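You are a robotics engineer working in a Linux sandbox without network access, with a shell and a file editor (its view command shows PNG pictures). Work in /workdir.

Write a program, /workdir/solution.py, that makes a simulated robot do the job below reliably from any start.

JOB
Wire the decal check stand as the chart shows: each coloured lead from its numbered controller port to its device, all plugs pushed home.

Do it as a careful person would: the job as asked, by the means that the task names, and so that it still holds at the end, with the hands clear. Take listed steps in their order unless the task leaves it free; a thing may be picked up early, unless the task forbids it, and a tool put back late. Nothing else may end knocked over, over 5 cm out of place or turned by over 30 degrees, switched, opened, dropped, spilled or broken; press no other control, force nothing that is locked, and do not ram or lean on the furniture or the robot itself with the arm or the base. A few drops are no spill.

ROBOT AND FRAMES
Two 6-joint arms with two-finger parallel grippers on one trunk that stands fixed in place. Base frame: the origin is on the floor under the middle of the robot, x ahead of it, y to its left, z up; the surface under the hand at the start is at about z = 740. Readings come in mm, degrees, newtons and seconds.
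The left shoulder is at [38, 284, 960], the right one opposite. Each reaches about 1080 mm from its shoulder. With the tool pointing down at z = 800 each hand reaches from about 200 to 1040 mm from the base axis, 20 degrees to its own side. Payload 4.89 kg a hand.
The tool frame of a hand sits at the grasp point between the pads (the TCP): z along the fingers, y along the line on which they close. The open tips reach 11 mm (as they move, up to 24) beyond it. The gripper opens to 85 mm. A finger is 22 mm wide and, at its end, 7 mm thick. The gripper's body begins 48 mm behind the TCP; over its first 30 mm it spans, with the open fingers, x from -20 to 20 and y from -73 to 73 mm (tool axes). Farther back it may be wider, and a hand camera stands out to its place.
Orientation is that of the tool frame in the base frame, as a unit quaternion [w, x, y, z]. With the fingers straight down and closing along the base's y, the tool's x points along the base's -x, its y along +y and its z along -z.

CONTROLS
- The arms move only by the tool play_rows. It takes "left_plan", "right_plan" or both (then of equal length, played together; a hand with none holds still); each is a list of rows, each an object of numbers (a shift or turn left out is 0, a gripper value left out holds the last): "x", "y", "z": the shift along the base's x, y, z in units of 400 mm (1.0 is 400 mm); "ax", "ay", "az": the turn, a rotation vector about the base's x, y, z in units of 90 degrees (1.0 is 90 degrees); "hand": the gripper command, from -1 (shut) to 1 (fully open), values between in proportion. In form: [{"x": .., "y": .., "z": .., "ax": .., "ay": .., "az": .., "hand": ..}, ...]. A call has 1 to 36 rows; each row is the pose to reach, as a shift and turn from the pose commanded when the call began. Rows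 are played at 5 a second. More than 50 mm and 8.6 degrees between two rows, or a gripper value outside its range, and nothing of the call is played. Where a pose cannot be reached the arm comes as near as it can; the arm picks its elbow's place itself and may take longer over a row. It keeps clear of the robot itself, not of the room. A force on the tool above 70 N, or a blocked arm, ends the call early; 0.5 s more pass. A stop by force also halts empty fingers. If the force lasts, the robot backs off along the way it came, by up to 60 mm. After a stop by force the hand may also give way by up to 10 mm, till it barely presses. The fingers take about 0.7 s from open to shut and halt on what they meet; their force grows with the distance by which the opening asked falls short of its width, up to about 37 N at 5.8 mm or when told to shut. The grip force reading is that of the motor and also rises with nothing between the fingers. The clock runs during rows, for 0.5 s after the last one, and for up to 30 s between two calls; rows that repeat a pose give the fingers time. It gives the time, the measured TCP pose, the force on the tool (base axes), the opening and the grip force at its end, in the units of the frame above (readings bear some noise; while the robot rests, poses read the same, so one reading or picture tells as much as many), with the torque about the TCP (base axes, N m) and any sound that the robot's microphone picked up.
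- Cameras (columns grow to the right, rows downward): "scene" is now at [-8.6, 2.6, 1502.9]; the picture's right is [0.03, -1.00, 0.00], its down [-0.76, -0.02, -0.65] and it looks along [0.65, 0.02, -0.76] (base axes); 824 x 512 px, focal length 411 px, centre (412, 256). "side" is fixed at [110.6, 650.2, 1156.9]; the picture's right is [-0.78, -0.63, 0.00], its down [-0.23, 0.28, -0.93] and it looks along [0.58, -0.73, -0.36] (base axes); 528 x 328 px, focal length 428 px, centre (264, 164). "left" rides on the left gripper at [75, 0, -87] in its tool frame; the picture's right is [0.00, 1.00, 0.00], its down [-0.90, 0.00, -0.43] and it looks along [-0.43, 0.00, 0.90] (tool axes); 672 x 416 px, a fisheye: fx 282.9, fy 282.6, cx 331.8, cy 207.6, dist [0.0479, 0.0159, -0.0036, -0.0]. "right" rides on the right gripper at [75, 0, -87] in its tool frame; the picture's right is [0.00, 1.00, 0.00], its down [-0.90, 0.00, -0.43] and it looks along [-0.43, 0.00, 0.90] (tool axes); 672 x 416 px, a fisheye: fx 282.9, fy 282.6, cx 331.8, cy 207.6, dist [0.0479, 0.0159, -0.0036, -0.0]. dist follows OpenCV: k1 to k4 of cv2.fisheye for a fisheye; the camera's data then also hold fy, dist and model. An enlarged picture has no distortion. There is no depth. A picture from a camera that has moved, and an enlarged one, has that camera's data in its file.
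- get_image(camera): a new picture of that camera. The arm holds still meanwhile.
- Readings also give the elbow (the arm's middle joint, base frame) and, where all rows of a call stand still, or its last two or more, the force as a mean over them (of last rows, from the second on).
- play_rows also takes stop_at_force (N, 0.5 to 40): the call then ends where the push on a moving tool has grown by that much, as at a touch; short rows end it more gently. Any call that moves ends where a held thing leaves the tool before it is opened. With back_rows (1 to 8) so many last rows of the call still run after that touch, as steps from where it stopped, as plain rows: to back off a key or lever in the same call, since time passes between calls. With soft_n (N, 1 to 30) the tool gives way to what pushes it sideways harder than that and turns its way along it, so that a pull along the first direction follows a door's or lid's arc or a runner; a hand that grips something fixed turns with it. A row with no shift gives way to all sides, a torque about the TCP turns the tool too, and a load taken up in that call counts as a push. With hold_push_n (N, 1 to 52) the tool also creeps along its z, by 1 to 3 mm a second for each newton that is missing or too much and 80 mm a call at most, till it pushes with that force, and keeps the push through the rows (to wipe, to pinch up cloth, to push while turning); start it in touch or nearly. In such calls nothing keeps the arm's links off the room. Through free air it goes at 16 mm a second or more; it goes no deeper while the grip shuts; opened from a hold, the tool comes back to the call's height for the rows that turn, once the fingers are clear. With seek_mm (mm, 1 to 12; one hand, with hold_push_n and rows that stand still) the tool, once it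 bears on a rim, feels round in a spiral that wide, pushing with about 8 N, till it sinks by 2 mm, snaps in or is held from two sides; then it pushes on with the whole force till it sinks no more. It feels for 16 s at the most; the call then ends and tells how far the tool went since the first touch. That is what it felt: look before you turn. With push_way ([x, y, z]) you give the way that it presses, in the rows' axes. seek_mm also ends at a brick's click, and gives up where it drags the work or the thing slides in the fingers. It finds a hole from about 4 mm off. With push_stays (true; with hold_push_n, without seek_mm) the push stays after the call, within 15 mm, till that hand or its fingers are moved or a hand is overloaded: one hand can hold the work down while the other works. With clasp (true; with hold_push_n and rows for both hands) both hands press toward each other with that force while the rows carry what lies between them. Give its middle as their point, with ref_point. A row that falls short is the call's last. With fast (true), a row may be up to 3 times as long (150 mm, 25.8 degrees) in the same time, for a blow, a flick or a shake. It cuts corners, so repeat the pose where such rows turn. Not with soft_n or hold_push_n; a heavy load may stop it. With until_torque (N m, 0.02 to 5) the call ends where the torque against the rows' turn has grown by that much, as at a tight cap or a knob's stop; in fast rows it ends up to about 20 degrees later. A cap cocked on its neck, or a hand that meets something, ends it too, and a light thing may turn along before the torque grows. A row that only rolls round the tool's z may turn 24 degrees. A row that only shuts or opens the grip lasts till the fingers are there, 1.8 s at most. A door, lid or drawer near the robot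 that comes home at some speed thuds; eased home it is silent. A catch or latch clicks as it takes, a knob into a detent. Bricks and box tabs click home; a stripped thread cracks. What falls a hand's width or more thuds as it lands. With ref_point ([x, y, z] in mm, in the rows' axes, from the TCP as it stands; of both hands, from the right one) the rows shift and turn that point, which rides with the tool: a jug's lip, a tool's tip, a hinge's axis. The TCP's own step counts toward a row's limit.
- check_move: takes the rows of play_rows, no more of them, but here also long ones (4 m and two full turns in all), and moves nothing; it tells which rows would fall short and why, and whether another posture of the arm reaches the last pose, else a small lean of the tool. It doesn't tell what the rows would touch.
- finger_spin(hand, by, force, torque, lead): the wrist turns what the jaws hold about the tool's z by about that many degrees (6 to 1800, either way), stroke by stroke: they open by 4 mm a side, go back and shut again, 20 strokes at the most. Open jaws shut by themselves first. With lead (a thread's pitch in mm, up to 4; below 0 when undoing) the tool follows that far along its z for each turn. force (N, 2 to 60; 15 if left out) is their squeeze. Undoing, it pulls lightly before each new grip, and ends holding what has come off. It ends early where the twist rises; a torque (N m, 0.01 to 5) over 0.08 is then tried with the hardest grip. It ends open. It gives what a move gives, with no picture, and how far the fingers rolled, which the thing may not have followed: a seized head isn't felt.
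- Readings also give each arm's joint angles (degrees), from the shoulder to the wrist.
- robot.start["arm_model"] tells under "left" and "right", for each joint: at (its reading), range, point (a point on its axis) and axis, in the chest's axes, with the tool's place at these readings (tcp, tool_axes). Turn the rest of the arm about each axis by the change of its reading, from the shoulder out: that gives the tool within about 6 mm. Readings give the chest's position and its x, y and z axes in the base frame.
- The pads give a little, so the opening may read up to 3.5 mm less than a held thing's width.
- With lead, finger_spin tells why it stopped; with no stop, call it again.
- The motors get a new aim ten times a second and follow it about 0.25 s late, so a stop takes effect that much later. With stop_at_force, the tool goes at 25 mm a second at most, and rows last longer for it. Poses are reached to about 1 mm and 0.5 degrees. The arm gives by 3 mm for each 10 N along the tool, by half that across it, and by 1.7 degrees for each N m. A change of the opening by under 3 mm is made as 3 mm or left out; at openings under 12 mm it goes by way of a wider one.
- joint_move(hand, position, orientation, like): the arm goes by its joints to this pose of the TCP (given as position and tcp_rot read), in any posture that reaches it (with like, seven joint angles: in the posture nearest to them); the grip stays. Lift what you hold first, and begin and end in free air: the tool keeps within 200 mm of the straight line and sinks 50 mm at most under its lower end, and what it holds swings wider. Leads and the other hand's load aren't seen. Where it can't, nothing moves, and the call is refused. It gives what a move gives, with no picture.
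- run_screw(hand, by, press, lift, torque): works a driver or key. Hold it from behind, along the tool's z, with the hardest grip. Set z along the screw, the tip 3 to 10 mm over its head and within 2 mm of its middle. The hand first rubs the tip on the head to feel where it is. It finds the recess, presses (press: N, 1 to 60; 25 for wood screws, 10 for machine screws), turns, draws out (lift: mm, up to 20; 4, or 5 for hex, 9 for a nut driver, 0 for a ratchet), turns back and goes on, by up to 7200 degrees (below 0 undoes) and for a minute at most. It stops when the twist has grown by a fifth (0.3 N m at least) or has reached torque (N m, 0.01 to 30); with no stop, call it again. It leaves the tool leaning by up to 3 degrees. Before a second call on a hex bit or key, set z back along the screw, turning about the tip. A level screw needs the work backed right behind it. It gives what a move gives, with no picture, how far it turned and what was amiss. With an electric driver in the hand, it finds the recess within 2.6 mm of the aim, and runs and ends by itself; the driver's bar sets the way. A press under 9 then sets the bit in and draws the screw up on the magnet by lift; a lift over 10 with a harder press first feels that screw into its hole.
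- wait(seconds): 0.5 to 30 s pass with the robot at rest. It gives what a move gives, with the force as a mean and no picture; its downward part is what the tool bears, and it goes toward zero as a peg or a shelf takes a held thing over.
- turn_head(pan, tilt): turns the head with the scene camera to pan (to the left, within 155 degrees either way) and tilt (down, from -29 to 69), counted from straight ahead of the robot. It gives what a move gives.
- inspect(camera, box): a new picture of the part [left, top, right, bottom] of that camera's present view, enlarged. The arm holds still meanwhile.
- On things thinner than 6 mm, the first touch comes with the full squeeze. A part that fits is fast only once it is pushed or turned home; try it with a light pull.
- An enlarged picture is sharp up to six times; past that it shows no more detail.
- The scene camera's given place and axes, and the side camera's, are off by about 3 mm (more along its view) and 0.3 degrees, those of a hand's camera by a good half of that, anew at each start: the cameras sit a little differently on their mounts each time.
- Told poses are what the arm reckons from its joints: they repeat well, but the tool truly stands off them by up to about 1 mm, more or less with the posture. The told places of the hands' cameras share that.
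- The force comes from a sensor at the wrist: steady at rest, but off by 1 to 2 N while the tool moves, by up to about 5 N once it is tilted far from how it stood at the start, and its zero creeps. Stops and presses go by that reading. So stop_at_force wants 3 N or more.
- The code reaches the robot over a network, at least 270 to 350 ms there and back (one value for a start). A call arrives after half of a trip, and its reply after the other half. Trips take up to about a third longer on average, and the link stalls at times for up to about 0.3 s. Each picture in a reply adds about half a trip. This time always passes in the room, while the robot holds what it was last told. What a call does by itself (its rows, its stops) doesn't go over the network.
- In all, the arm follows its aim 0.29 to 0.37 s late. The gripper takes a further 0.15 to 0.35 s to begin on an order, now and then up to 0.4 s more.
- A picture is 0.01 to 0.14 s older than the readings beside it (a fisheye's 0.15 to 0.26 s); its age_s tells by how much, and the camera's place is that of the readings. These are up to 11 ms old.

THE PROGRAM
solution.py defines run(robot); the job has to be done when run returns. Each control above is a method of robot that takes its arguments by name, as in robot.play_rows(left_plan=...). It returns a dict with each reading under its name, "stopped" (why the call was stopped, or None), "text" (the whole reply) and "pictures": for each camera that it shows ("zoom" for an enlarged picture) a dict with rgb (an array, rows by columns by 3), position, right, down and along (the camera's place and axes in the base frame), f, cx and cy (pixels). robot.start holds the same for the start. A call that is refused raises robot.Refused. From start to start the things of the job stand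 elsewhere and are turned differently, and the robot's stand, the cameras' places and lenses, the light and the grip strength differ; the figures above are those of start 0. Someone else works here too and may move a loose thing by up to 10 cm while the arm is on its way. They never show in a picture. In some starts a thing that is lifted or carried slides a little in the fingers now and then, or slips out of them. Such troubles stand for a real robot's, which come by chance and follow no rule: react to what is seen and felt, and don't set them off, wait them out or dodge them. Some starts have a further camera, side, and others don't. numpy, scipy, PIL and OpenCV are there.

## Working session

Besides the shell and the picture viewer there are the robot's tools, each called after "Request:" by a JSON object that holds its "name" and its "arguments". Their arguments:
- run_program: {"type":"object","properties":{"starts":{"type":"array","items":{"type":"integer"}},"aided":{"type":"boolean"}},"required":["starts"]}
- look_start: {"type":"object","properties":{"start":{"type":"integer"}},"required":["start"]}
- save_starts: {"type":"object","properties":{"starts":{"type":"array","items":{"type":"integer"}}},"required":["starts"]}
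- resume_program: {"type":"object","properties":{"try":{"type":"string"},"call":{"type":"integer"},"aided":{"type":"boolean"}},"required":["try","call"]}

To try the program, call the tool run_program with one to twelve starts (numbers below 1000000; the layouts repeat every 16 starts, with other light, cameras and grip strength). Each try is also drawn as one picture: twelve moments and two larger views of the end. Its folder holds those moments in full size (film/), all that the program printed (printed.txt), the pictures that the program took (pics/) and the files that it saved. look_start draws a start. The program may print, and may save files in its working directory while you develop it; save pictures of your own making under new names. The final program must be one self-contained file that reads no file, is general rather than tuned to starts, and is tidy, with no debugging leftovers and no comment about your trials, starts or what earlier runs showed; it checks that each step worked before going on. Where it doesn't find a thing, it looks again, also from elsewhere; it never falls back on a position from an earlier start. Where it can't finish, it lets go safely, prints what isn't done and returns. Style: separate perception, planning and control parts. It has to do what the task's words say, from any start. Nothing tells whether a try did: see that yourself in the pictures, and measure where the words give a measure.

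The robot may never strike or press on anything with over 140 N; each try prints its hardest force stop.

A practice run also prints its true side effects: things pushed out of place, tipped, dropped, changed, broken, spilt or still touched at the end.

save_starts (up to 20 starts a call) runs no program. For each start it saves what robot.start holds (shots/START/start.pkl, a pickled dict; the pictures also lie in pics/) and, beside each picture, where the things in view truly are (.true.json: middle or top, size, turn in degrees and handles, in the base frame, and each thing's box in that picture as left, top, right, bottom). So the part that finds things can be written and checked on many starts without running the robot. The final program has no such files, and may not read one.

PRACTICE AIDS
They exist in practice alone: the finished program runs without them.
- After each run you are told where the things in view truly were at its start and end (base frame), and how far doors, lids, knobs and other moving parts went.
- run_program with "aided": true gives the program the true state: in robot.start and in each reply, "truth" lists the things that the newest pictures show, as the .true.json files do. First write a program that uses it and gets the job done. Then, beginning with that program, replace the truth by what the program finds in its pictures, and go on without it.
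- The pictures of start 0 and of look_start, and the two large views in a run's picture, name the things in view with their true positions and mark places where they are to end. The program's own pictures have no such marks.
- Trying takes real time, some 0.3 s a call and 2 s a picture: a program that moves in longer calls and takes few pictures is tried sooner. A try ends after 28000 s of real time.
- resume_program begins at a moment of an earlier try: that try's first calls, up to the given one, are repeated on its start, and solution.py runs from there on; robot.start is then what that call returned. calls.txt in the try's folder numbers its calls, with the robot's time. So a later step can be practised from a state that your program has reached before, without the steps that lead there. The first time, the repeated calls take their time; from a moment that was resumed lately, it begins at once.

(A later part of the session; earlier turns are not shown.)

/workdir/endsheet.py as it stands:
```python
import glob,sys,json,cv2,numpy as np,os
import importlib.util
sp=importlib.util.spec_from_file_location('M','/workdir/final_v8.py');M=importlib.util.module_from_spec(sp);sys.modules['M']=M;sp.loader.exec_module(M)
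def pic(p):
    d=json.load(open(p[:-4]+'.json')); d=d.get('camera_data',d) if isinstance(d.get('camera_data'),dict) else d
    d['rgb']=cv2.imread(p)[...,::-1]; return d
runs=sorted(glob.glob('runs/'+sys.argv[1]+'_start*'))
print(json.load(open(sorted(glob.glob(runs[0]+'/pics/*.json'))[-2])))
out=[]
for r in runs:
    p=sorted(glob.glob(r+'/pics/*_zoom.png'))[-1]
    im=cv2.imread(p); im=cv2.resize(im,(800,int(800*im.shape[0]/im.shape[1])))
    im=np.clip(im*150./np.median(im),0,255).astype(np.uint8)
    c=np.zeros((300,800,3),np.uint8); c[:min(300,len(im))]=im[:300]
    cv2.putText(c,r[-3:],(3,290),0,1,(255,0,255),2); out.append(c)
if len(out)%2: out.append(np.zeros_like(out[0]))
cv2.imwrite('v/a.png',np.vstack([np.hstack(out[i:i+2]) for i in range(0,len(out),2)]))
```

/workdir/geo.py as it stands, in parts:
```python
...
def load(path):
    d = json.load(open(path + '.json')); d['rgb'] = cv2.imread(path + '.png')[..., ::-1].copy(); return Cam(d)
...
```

View /workdir/v/a.png

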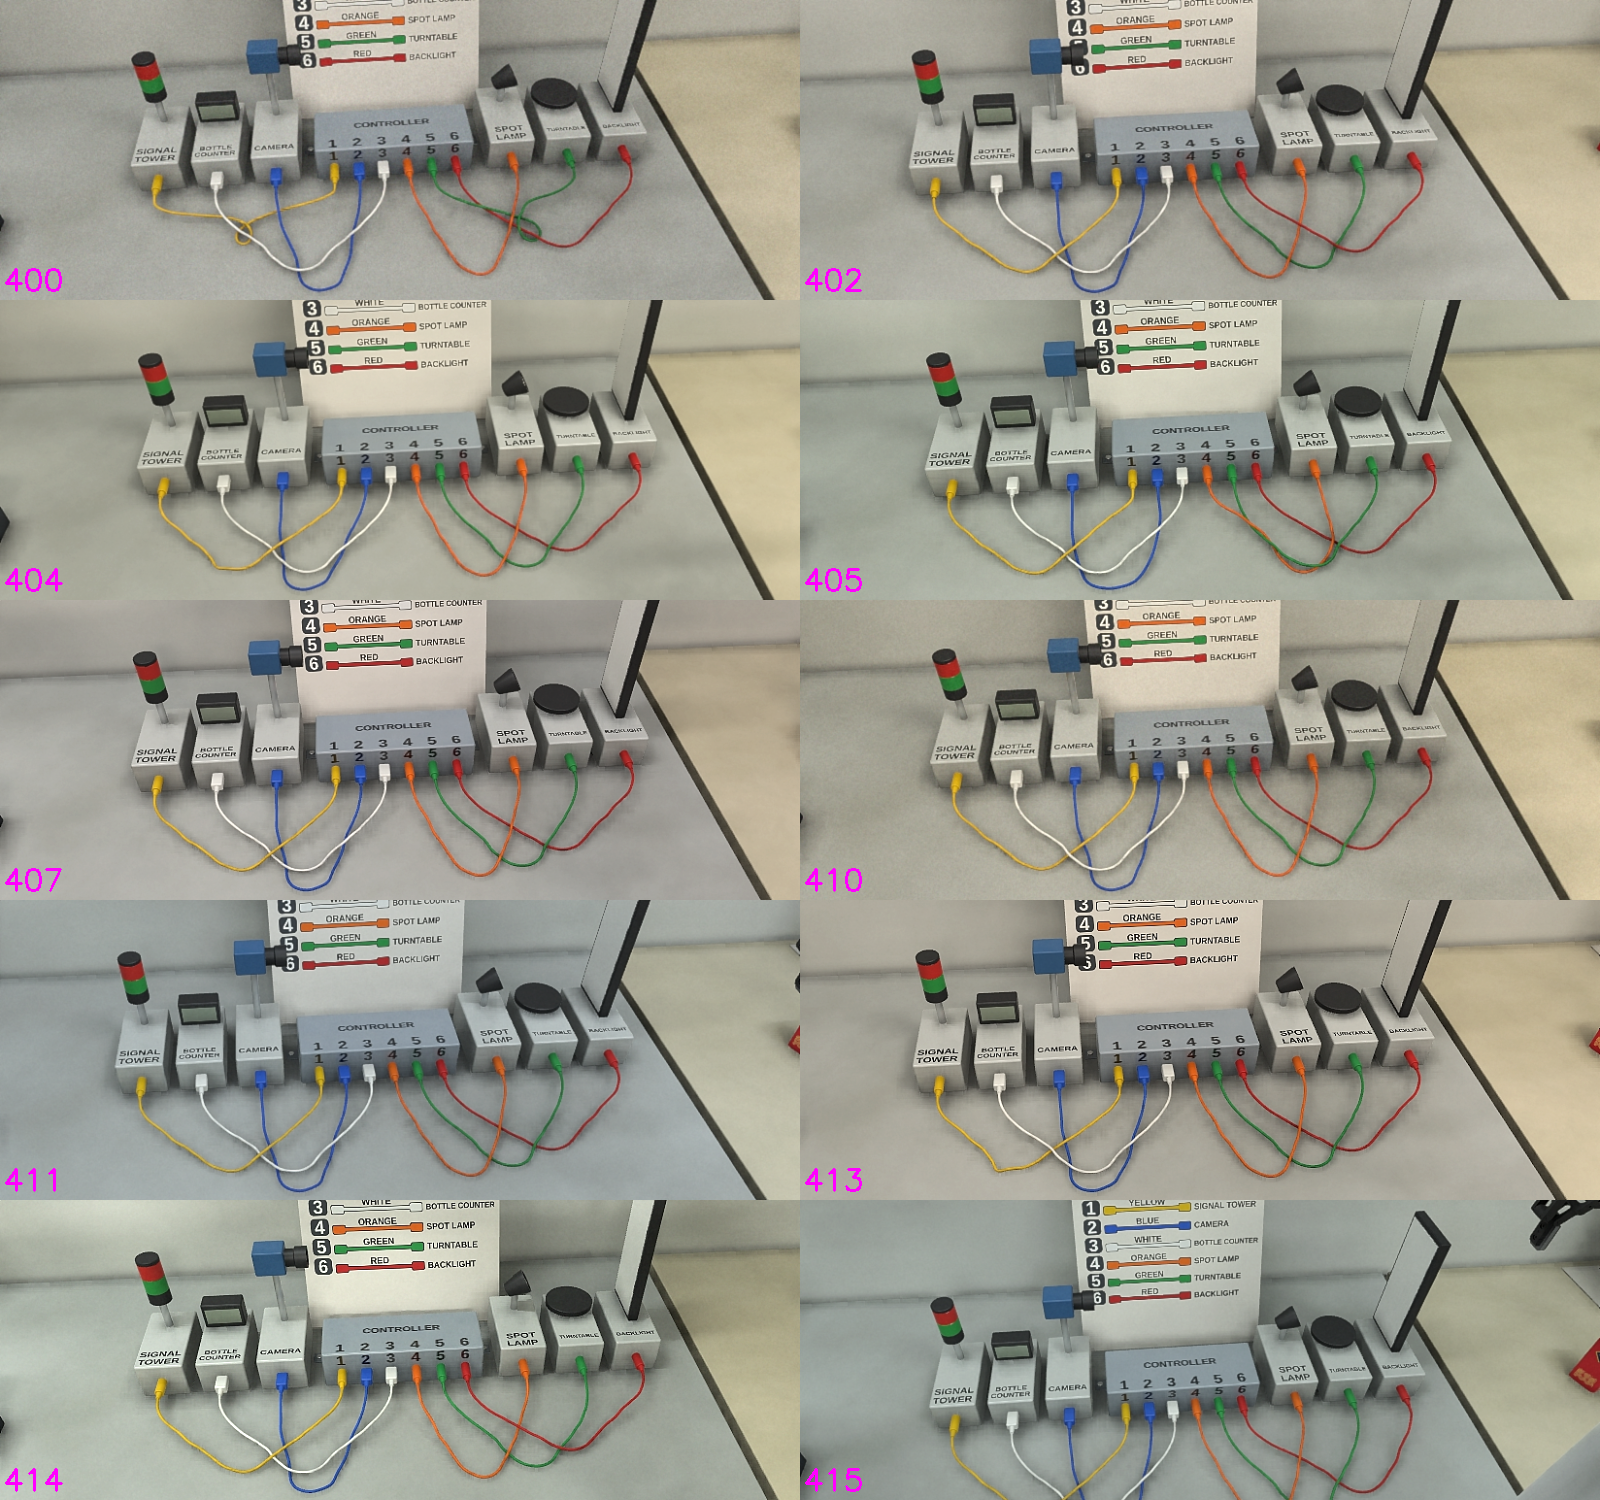

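Request:
{"name": "run_program", "arguments": {"starts": [401,403,406,408,409,412]}}

```text
start 401: the program ran to its end; ended at 825 s after 284 calls; force stops 0; side effects: none; picture: runs/032_start401/film.png
truly, at the start (base frame, mm): yellow lead middle [631.0, -179.0, 743.0]; yellow plug middle [752.0, -125.0, 747.0], turned -77.0 degrees; yellow plug middle [764.0, -174.0, 747.0], turned -77.0 degrees; white lead middle [691.0, 211.0, 743.0]; white plug middle [823.0, 215.0, 747.0], turned -99.0 degrees; white plug middle [814.0, 165.0, 747.0], turned -99.0 degrees; blue lead middle [713.0, 91.0, 743.0]; blue plug middle [838.0, 53.0, 747.0], turned -118.0 degrees; blue plug middle [815.0, 9.0, 747.0], turned -118.0 degrees; orange lead middle [670.0, -539.0, 743.0]; orange plug middle [783.0, -472.0, 747.0], turned -70.0 degrees; orange plug middle [800.0, -520.0, 747.0], turned -70.0 degrees; green lead middle [661.0, -283.0, 743.0]; green plug middle [785.0, -236.0, 747.0], turned -80.0 degrees; green plug middle [796.0, -285.0, 747.0], turned -77.0 degrees; red lead middle [576.0, -271.0, 743.0]
truly, at the end (base frame, mm): yellow lead middle [765.0, 72.0, 756.0]; yellow plug middle [871.0, 215.0, 770.0], turned -90.0 degrees; yellow plug middle [871.0, -70.0, 770.0], turned -90.0 degrees; white lead middle [761.0, -18.0, 756.0]; white plug middle [869.0, 119.0, 771.0], turned -89.0 degrees; white plug middle [869.0, -150.0, 770.0], turned -91.0 degrees; blue lead middle [745.0, -32.0, 752.0]; blue plug middle [869.0, 25.0, 770.0], turned -90.0 degrees; blue plug middle [869.0, -110.0, 770.0], turned -92.0 degrees; orange lead middle [747.0, -277.0, 754.0]; orange plug middle [869.0, -190.0, 770.0], turned -90.0 degrees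; orange plug middle [869.0, -365.0, 770.0], turned -90.0 degrees; green lead middle [754.0, -345.0, 752.0]; green plug middle [871.0, -230.0, 770.0], turned -90.0 degrees; green plug middle [871.0, -460.0, 770.0], turned -90.0 degrees; red lead middle [765.0, -411.0, 756.0]
All leads are plugged in.

start 403: the program ran to its end; ended at 787 s after 275 calls; force stops 0; side effects: none; picture: runs/032_start403/film.png
truly, at the start (base frame, mm): yellow lead middle [635.0, -79.0, 743.0]; yellow plug middle [765.0, -49.0, 747.0], turned -88.0 degrees; yellow plug middle [767.0, -99.0, 747.0], turned -88.0 degrees; white lead middle [568.0, 146.0, 744.0]; white plug middle [677.0, 221.0, 747.0], turned -65.0 degrees; white plug middle [695.0, 175.0, 747.0], turned -68.0 degrees; blue lead middle [661.0, 102.0, 743.0]; blue plug middle [782.0, 59.0, 747.0], turned -119.0 degrees; blue plug middle [761.0, 13.0, 747.0], turned -120.0 degrees; orange lead middle [541.0, -362.0, 742.0]; orange plug middle [672.0, -371.0, 747.0], turned -105.0 degrees; orange plug middle [659.0, -419.0, 747.0], turned -105.0 degrees; green lead middle [650.0, -164.0, 743.0]; green plug middle [781.0, -134.0, 747.0], turned -88.0 degrees; green plug middle [783.0, -184.0, 747.0], turned -88.0 degrees; red lead middle [599.0, -257.0, 743.0]
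truly, at the end (base frame, mm): yellow lead middle [715.0, 122.0, 754.0]; yellow plug middle [822.0, 265.0, 770.0], turned -90.0 degrees; yellow plug middle [821.0, -20.0, 770.0], turned -90.0 degrees; white lead middle [711.0, 34.0, 756.0]; white plug middle [819.0, 170.0, 770.0], turned -90.0 degrees; white plug middle [819.0, -100.0, 770.0], turned -90.0 degrees; blue lead middle [695.0, 10.0, 751.0]; blue plug middle [819.0, 75.0, 770.0], turned -90.0 degrees; blue plug middle [819.0, -60.0, 770.0], turned -90.0 degrees; orange lead middle [697.0, -226.0, 754.0]; orange plug middle [819.0, -140.0, 770.0], turned -90.0 degrees; orange plug middle [819.0, -315.0, 770.0], turned -90.0 degrees; green lead middle [704.0, -296.0, 754.0]; green plug middle [821.0, -180.0, 770.0], turned -90.0 degrees; green plug middle [821.0, -410.0, 770.0], turned -90.0 degrees; red lead middle [715.0, -362.0, 753.0]
All leads are plugged in.

start 406: the program ran to its end; ended at 741 s after 256 calls; force stops 0; side effects: none; picture: runs/032_start406/film.png
truly, at the start (base frame, mm): yellow lead middle [623.0, 41.0, 743.0]; yellow plug middle [741.0, 103.0, 747.0], turned -73.0 degrees; yellow plug middle [755.0, 54.0, 747.0], turned -73.0 degrees; white lead middle [546.0, 320.0, 742.0]; white plug middle [676.0, 327.0, 747.0], turned -97.0 degrees; white plug middle [670.0, 278.0, 747.0], turned -97.0 degrees; blue lead middle [659.0, 168.0, 743.0]; blue plug middle [780.0, 219.0, 747.0], turned -78.0 degrees; blue plug middle [790.0, 170.0, 747.0], turned -78.0 degrees; orange lead middle [599.0, -292.0, 743.0]; orange plug middle [729.0, -346.0, 747.0], turned -115.0 degrees; orange plug middle [682.0, -376.0, 747.0], turned -119.0 degrees; green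 lead middle [579.0, -67.0, 743.0]; green plug middle [703.0, -17.0, 747.0], turned -79.0 degrees; green plug middle [712.0, -66.0, 747.0], turned -79.0 degrees; red lead middle [616.0, -238.0, 744.0]
truly, at the end (base frame, mm): yellow lead middle [715.0, 222.0, 756.0]; yellow plug middle [821.0, 365.0, 770.0], turned -90.0 degrees; yellow plug middle [821.0, 80.0, 770.0], turned -90.0 degrees; white lead middle [711.0, 133.0, 755.0]; white plug middle [819.0, 270.0, 770.0], turned -90.0 degrees; white plug middle [819.0, 0.0, 770.0], turned -91.0 degrees; blue lead middle [695.0, 119.0, 751.0]; blue plug middle [818.0, 175.0, 769.0], turned -91.0 degrees; blue plug middle [819.0, 40.0, 770.0], turned -91.0 degrees; orange lead middle [697.0, -126.0, 754.0]; orange plug middle [819.0, -40.0, 770.0], turned -90.0 degrees; orange plug middle [819.0, -215.0, 770.0], turned -90.0 degrees; green lead middle [704.0, -195.0, 754.0]; green plug middle [821.0, -80.0, 770.0], turned -90.0 degrees; green plug middle [821.0, -310.0, 770.0], turned -90.0 degrees; red lead middle [715.0, -263.0, 754.0]
All leads are plugged in.

start 408: the program ran to its end; ended at 1064 s after 362 calls; force stops 0; side effects: none; picture: runs/032_start408/film.png
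truly, at the start (base frame, mm): yellow lead middle [665.0, -17.0, 743.0]; yellow plug middle [754.0, 83.0, 747.0], turned -52.0 degrees; yellow plug middle [784.0, 43.0, 747.0], turned -53.0 degrees; white lead middle [617.0, 322.0, 743.0]; white plug middle [734.0, 382.0, 747.0], turned -74.0 degrees; white plug middle [748.0, 334.0, 747.0], turned -74.0 degrees; blue lead middle [638.0, 179.0, 743.0]; blue plug middle [767.0, 205.0, 747.0], turned -89.0 degrees; blue plug middle [767.0, 155.0, 747.0], turned -89.0 degrees; orange lead middle [612.0, -358.0, 743.0]; orange plug middle [717.0, -279.0, 747.0], turned -64.0 degrees; orange plug middle [739.0, -324.0, 747.0], turned -64.0 degrees; green lead middle [629.0, -126.0, 745.0]; green plug middle [719.0, -27.0, 747.0], turned -52.0 degrees; green plug middle [743.0, -60.0, 747.0], turned -50.0 degrees; red lead middle [600.0, -115.0, 744.0]
truly, at the end (base frame, mm): yellow lead middle [718.0, 281.0, 754.0]; yellow plug middle [821.0, 415.0, 769.0], turned -89.0 degrees; yellow plug middle [821.0, 130.0, 770.0], turned -90.0 degrees; white lead middle [711.0, 185.0, 755.0]; white plug middle [819.0, 320.0, 770.0], turned -90.0 degrees; white plug middle [819.0, 50.0, 770.0], turned -90.0 degrees; blue lead middle [695.0, 161.0, 752.0]; blue plug middle [819.0, 225.0, 770.0], turned -90.0 degrees; blue plug middle [819.0, 90.0, 770.0], turned -91.0 degrees; orange lead middle [697.0, -77.0, 754.0]; orange plug middle [819.0, 10.0, 770.0], turned -90.0 degrees; orange plug middle [819.0, -165.0, 770.0], turned -90.0 degrees; green lead middle [704.0, -152.0, 756.0]; green plug middle [821.0, -30.0, 770.0], turned -90.0 degrees; green plug middle [821.0, -260.0, 770.0], turned -90.0 degrees; red lead middle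 [725.0, -190.0, 753.0]
All leads are plugged in.

start 409: the program ran to its end; ended at 913 s after 308 calls; force stops 0; side effects: none; picture: runs/032_start409/film.png
truly, at the start (base frame, mm): yellow lead middle [555.0, -3.0, 743.0]; yellow plug middle [683.0, 36.0, 747.0], turned -84.0 degrees; yellow plug middle [688.0, -14.0, 747.0], turned -84.0 degrees; white lead middle [472.0, 291.0, 742.0]; white plug middle [602.0, 284.0, 747.0], turned -104.0 degrees; white plug middle [590.0, 236.0, 747.0], turned -104.0 degrees; blue lead middle [502.0, 157.0, 743.0]; blue plug middle [632.0, 164.0, 747.0], turned -98.0 degrees; blue plug middle [626.0, 115.0, 747.0], turned -98.0 degrees; orange lead middle [574.0, -315.0, 743.0]; orange plug middle [705.0, -307.0, 747.0], turned -98.0 degrees; orange plug middle [698.0, -357.0, 747.0], turned -98.0 degrees; green lead middle [594.0, -141.0, 743.0]; green plug middle [716.0, -84.0, 747.0], turned -74.0 degrees; green plug middle [727.0, -134.0, 747.0], turned -75.0 degrees; red lead middle [488.0, -132.0, 743.0]
truly, at the end (base frame, mm): yellow lead middle [665.0, 222.0, 756.0]; yellow plug middle [772.0, 365.0, 770.0], turned -90.0 degrees; yellow plug middle [771.0, 80.0, 770.0], turned -90.0 degrees; white lead middle [660.0, 133.0, 755.0]; white plug middle [769.0, 269.0, 770.0], turned -89.0 degrees; white plug middle [769.0, 0.0, 770.0], turned -90.0 degrees; blue lead middle [644.0, 114.0, 753.0]; blue plug middle [769.0, 175.0, 770.0], turned -90.0 degrees; blue plug middle [769.0, 41.0, 770.0], turned -92.0 degrees; orange lead middle [647.0, -129.0, 753.0]; orange plug middle [769.0, -40.0, 770.0], turned -90.0 degrees; orange plug middle [769.0, -215.0, 770.0], turned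 -89.0 degrees; green lead middle [654.0, -194.0, 752.0]; green plug middle [771.0, -80.0, 770.0], turned -90.0 degrees; green plug middle [771.0, -310.0, 770.0], turned -91.0 degrees; red lead middle [665.0, -260.0, 756.0]
All leads are plugged in.

start 412: the program ran to its end; ended at 902 s after 306 calls; force stops 0; side effects: none; picture: runs/032_start412/film.png
truly, at the start (base frame, mm): yellow lead middle [562.0, 140.0, 744.0]; yellow plug middle [698.0, 122.0, 747.0], turned -101.0 degrees; yellow plug middle [678.0, 89.0, 747.0], turned -100.0 degrees; white lead middle [554.0, 349.0, 743.0]; white plug middle [677.0, 395.0, 747.0], turned -81.0 degrees; white plug middle [685.0, 346.0, 747.0], turned -81.0 degrees; blue lead middle [542.0, 170.0, 744.0]; blue plug middle [637.0, 243.0, 747.0], turned -71.0 degrees; blue plug middle [674.0, 216.0, 747.0], turned -64.0 degrees; orange lead middle [458.0, -221.0, 740.0]; orange plug middle [587.0, -215.0, 747.0], turned -99.0 degrees; orange plug middle [584.0, -263.0, 747.0], turned -98.0 degrees; green lead middle [586.0, -37.0, 743.0]; green plug middle [719.0, -45.0, 747.0], turned -104.0 degrees; green plug middle [707.0, -94.0, 747.0], turned -104.0 degrees; red lead middle [601.0, -222.0, 743.0]
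truly, at the end (base frame, mm): yellow lead middle [665.0, 272.0, 755.0]; yellow plug middle [772.0, 415.0, 770.0], turned -90.0 degrees; yellow plug middle [771.0, 130.0, 770.0], turned -90.0 degrees; white lead middle [661.0, 183.0, 756.0]; white plug middle [769.0, 319.0, 770.0], turned -89.0 degrees; white plug middle [769.0, 50.0, 770.0], turned -91.0 degrees; blue lead middle [645.0, 166.0, 752.0]; blue plug middle [769.0, 225.0, 770.0], turned -90.0 degrees; blue plug middle [769.0, 90.0, 770.0], turned -91.0 degrees; orange lead middle [647.0, -77.0, 754.0]; orange plug middle [769.0, 10.0, 770.0], turned -90.0 degrees; orange plug middle [769.0, -165.0, 770.0], turned -90.0 degrees; green lead middle [654.0, -145.0, 753.0]; green plug middle [771.0, -30.0, 770.0], turned -90.0 degrees; green plug middle [771.0, -260.0, 770.0], turned -90.0 degrees; red lead middle [665.0, -212.0, 753.0]
All leads are plugged in.
```

```bash
cd /workdir && cat > redsheet.py <<'E'
import glob,sys,json,cv2,numpy as np
rows=[]
for r in sorted(glob.glob('runs/031_start*')+glob.glob('runs/032_start*')):
    fs=sorted(glob.glob(r+'/pics/*.png'))
    fs=[f for f in fs if 'zoom' not in f and 'scene' not in f][-16:]
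    # last sweep: keep the pictures whose middle shows a red plug
    best=[]
    for f in fs:
        im=cv2.imread(f); c=im[150:290,300:364].astype(int)
        red=((c[...,2]>2.2*c[...,1])&(c[...,2]>2.2*c[...,0])&(c[...,2]>60)).sum()
        y=json.load(open(f[:-4]+'.json'))['position'][1]
        best.append((red,y,f))
    best=[b for b in best if b[0]>250]
    ys={}
    for b in best: ys[round(b[1]/20)]=b
    tiles=[]
    for b in sorted(ys.values(),key=lambda b:-b[0])[:2]:
        im=cv2.imread(b[2])[130:320,262:402][::-1,::-1]; im=cv2.resize(im,None,fx=1.4,fy=1.4,interpolation=cv2.INTER_CUBIC)
        cv2.putText(im,r[-3:],(3,260),0,.7,(255,0,255),2); tiles.append(im)
    while len(tiles)<2: tiles.append(np.zeros((266,196,3),np.uint8))
    rows.append(np.hstack(tiles))
while len(rows)%4: rows.append(np.zeros_like(rows[0]))
cv2.imwrite('v/b.png',np.vstack([np.hstack(rows[i:i+4]) for i in range(0,len(rows),4)]))
E
python3 redsheet.py; python3 endsheet.py 032 >/dev/null; md5sum solution.py
```

```text
a387d25e483be92c1a89c3fba6c734e9  solution.py
```

View /workdir/v/a.png

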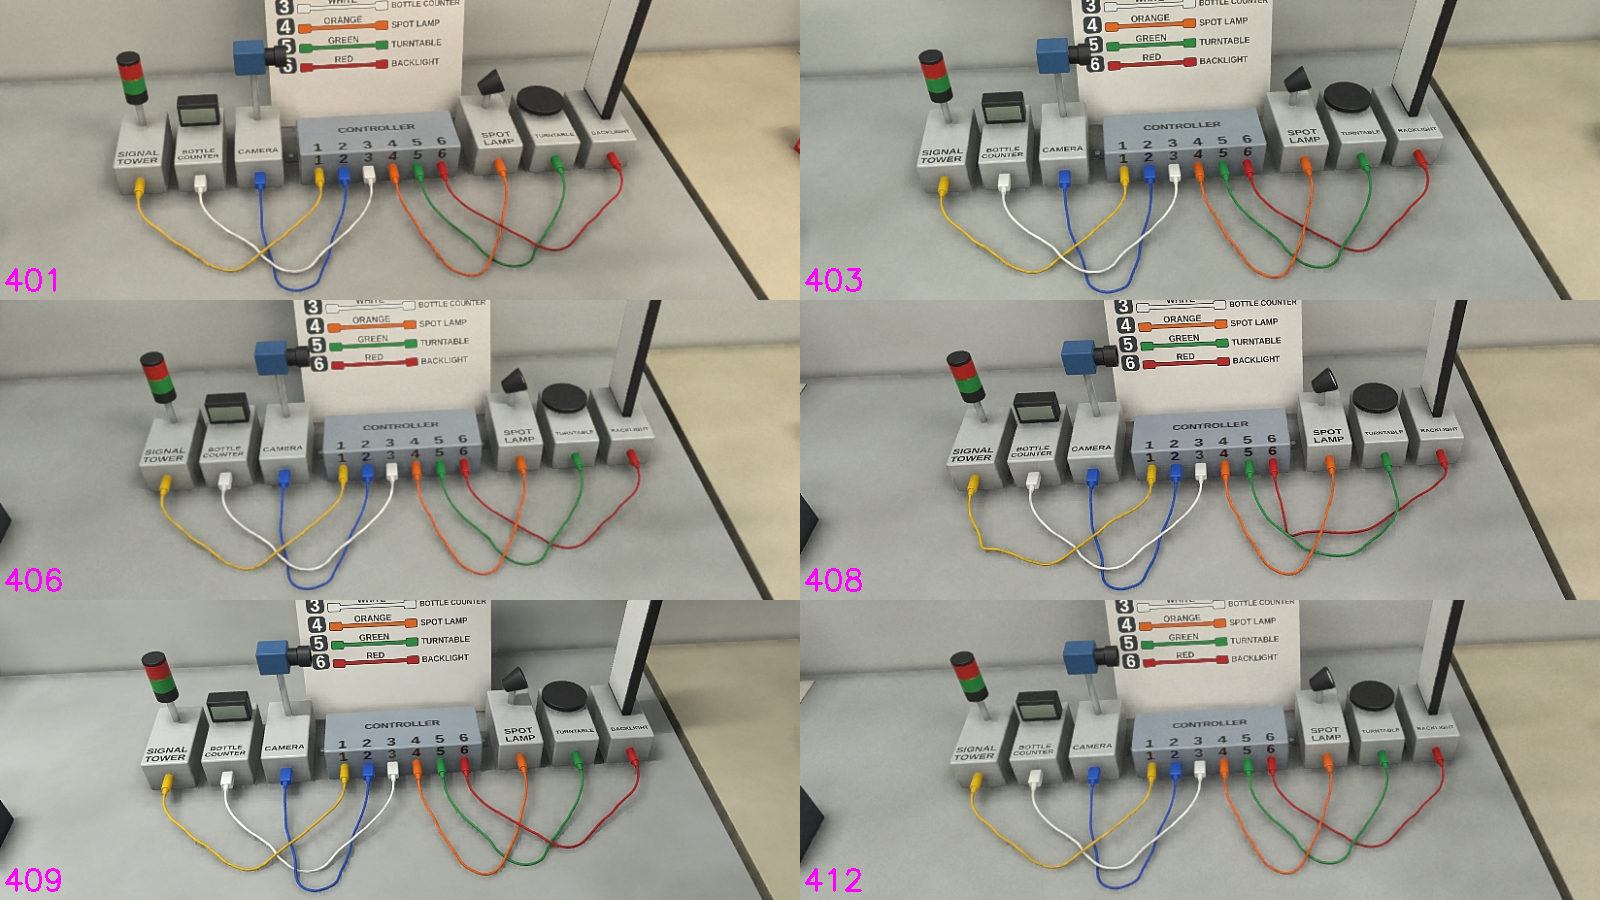

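View /workdir/v/b.png

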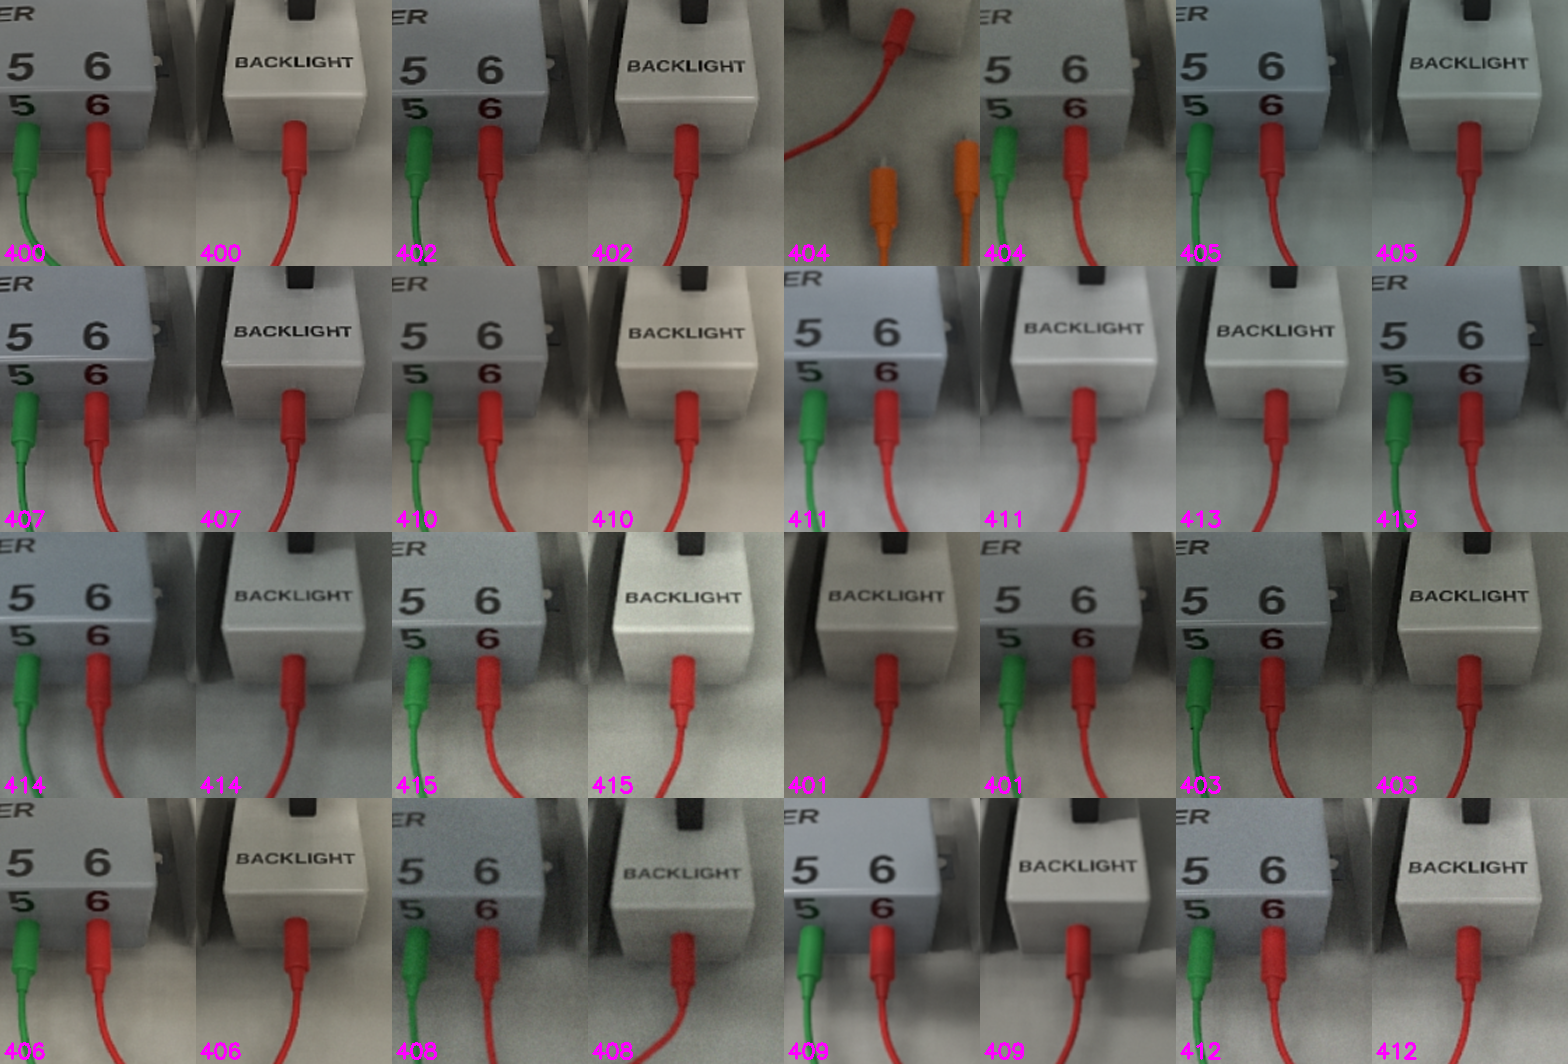

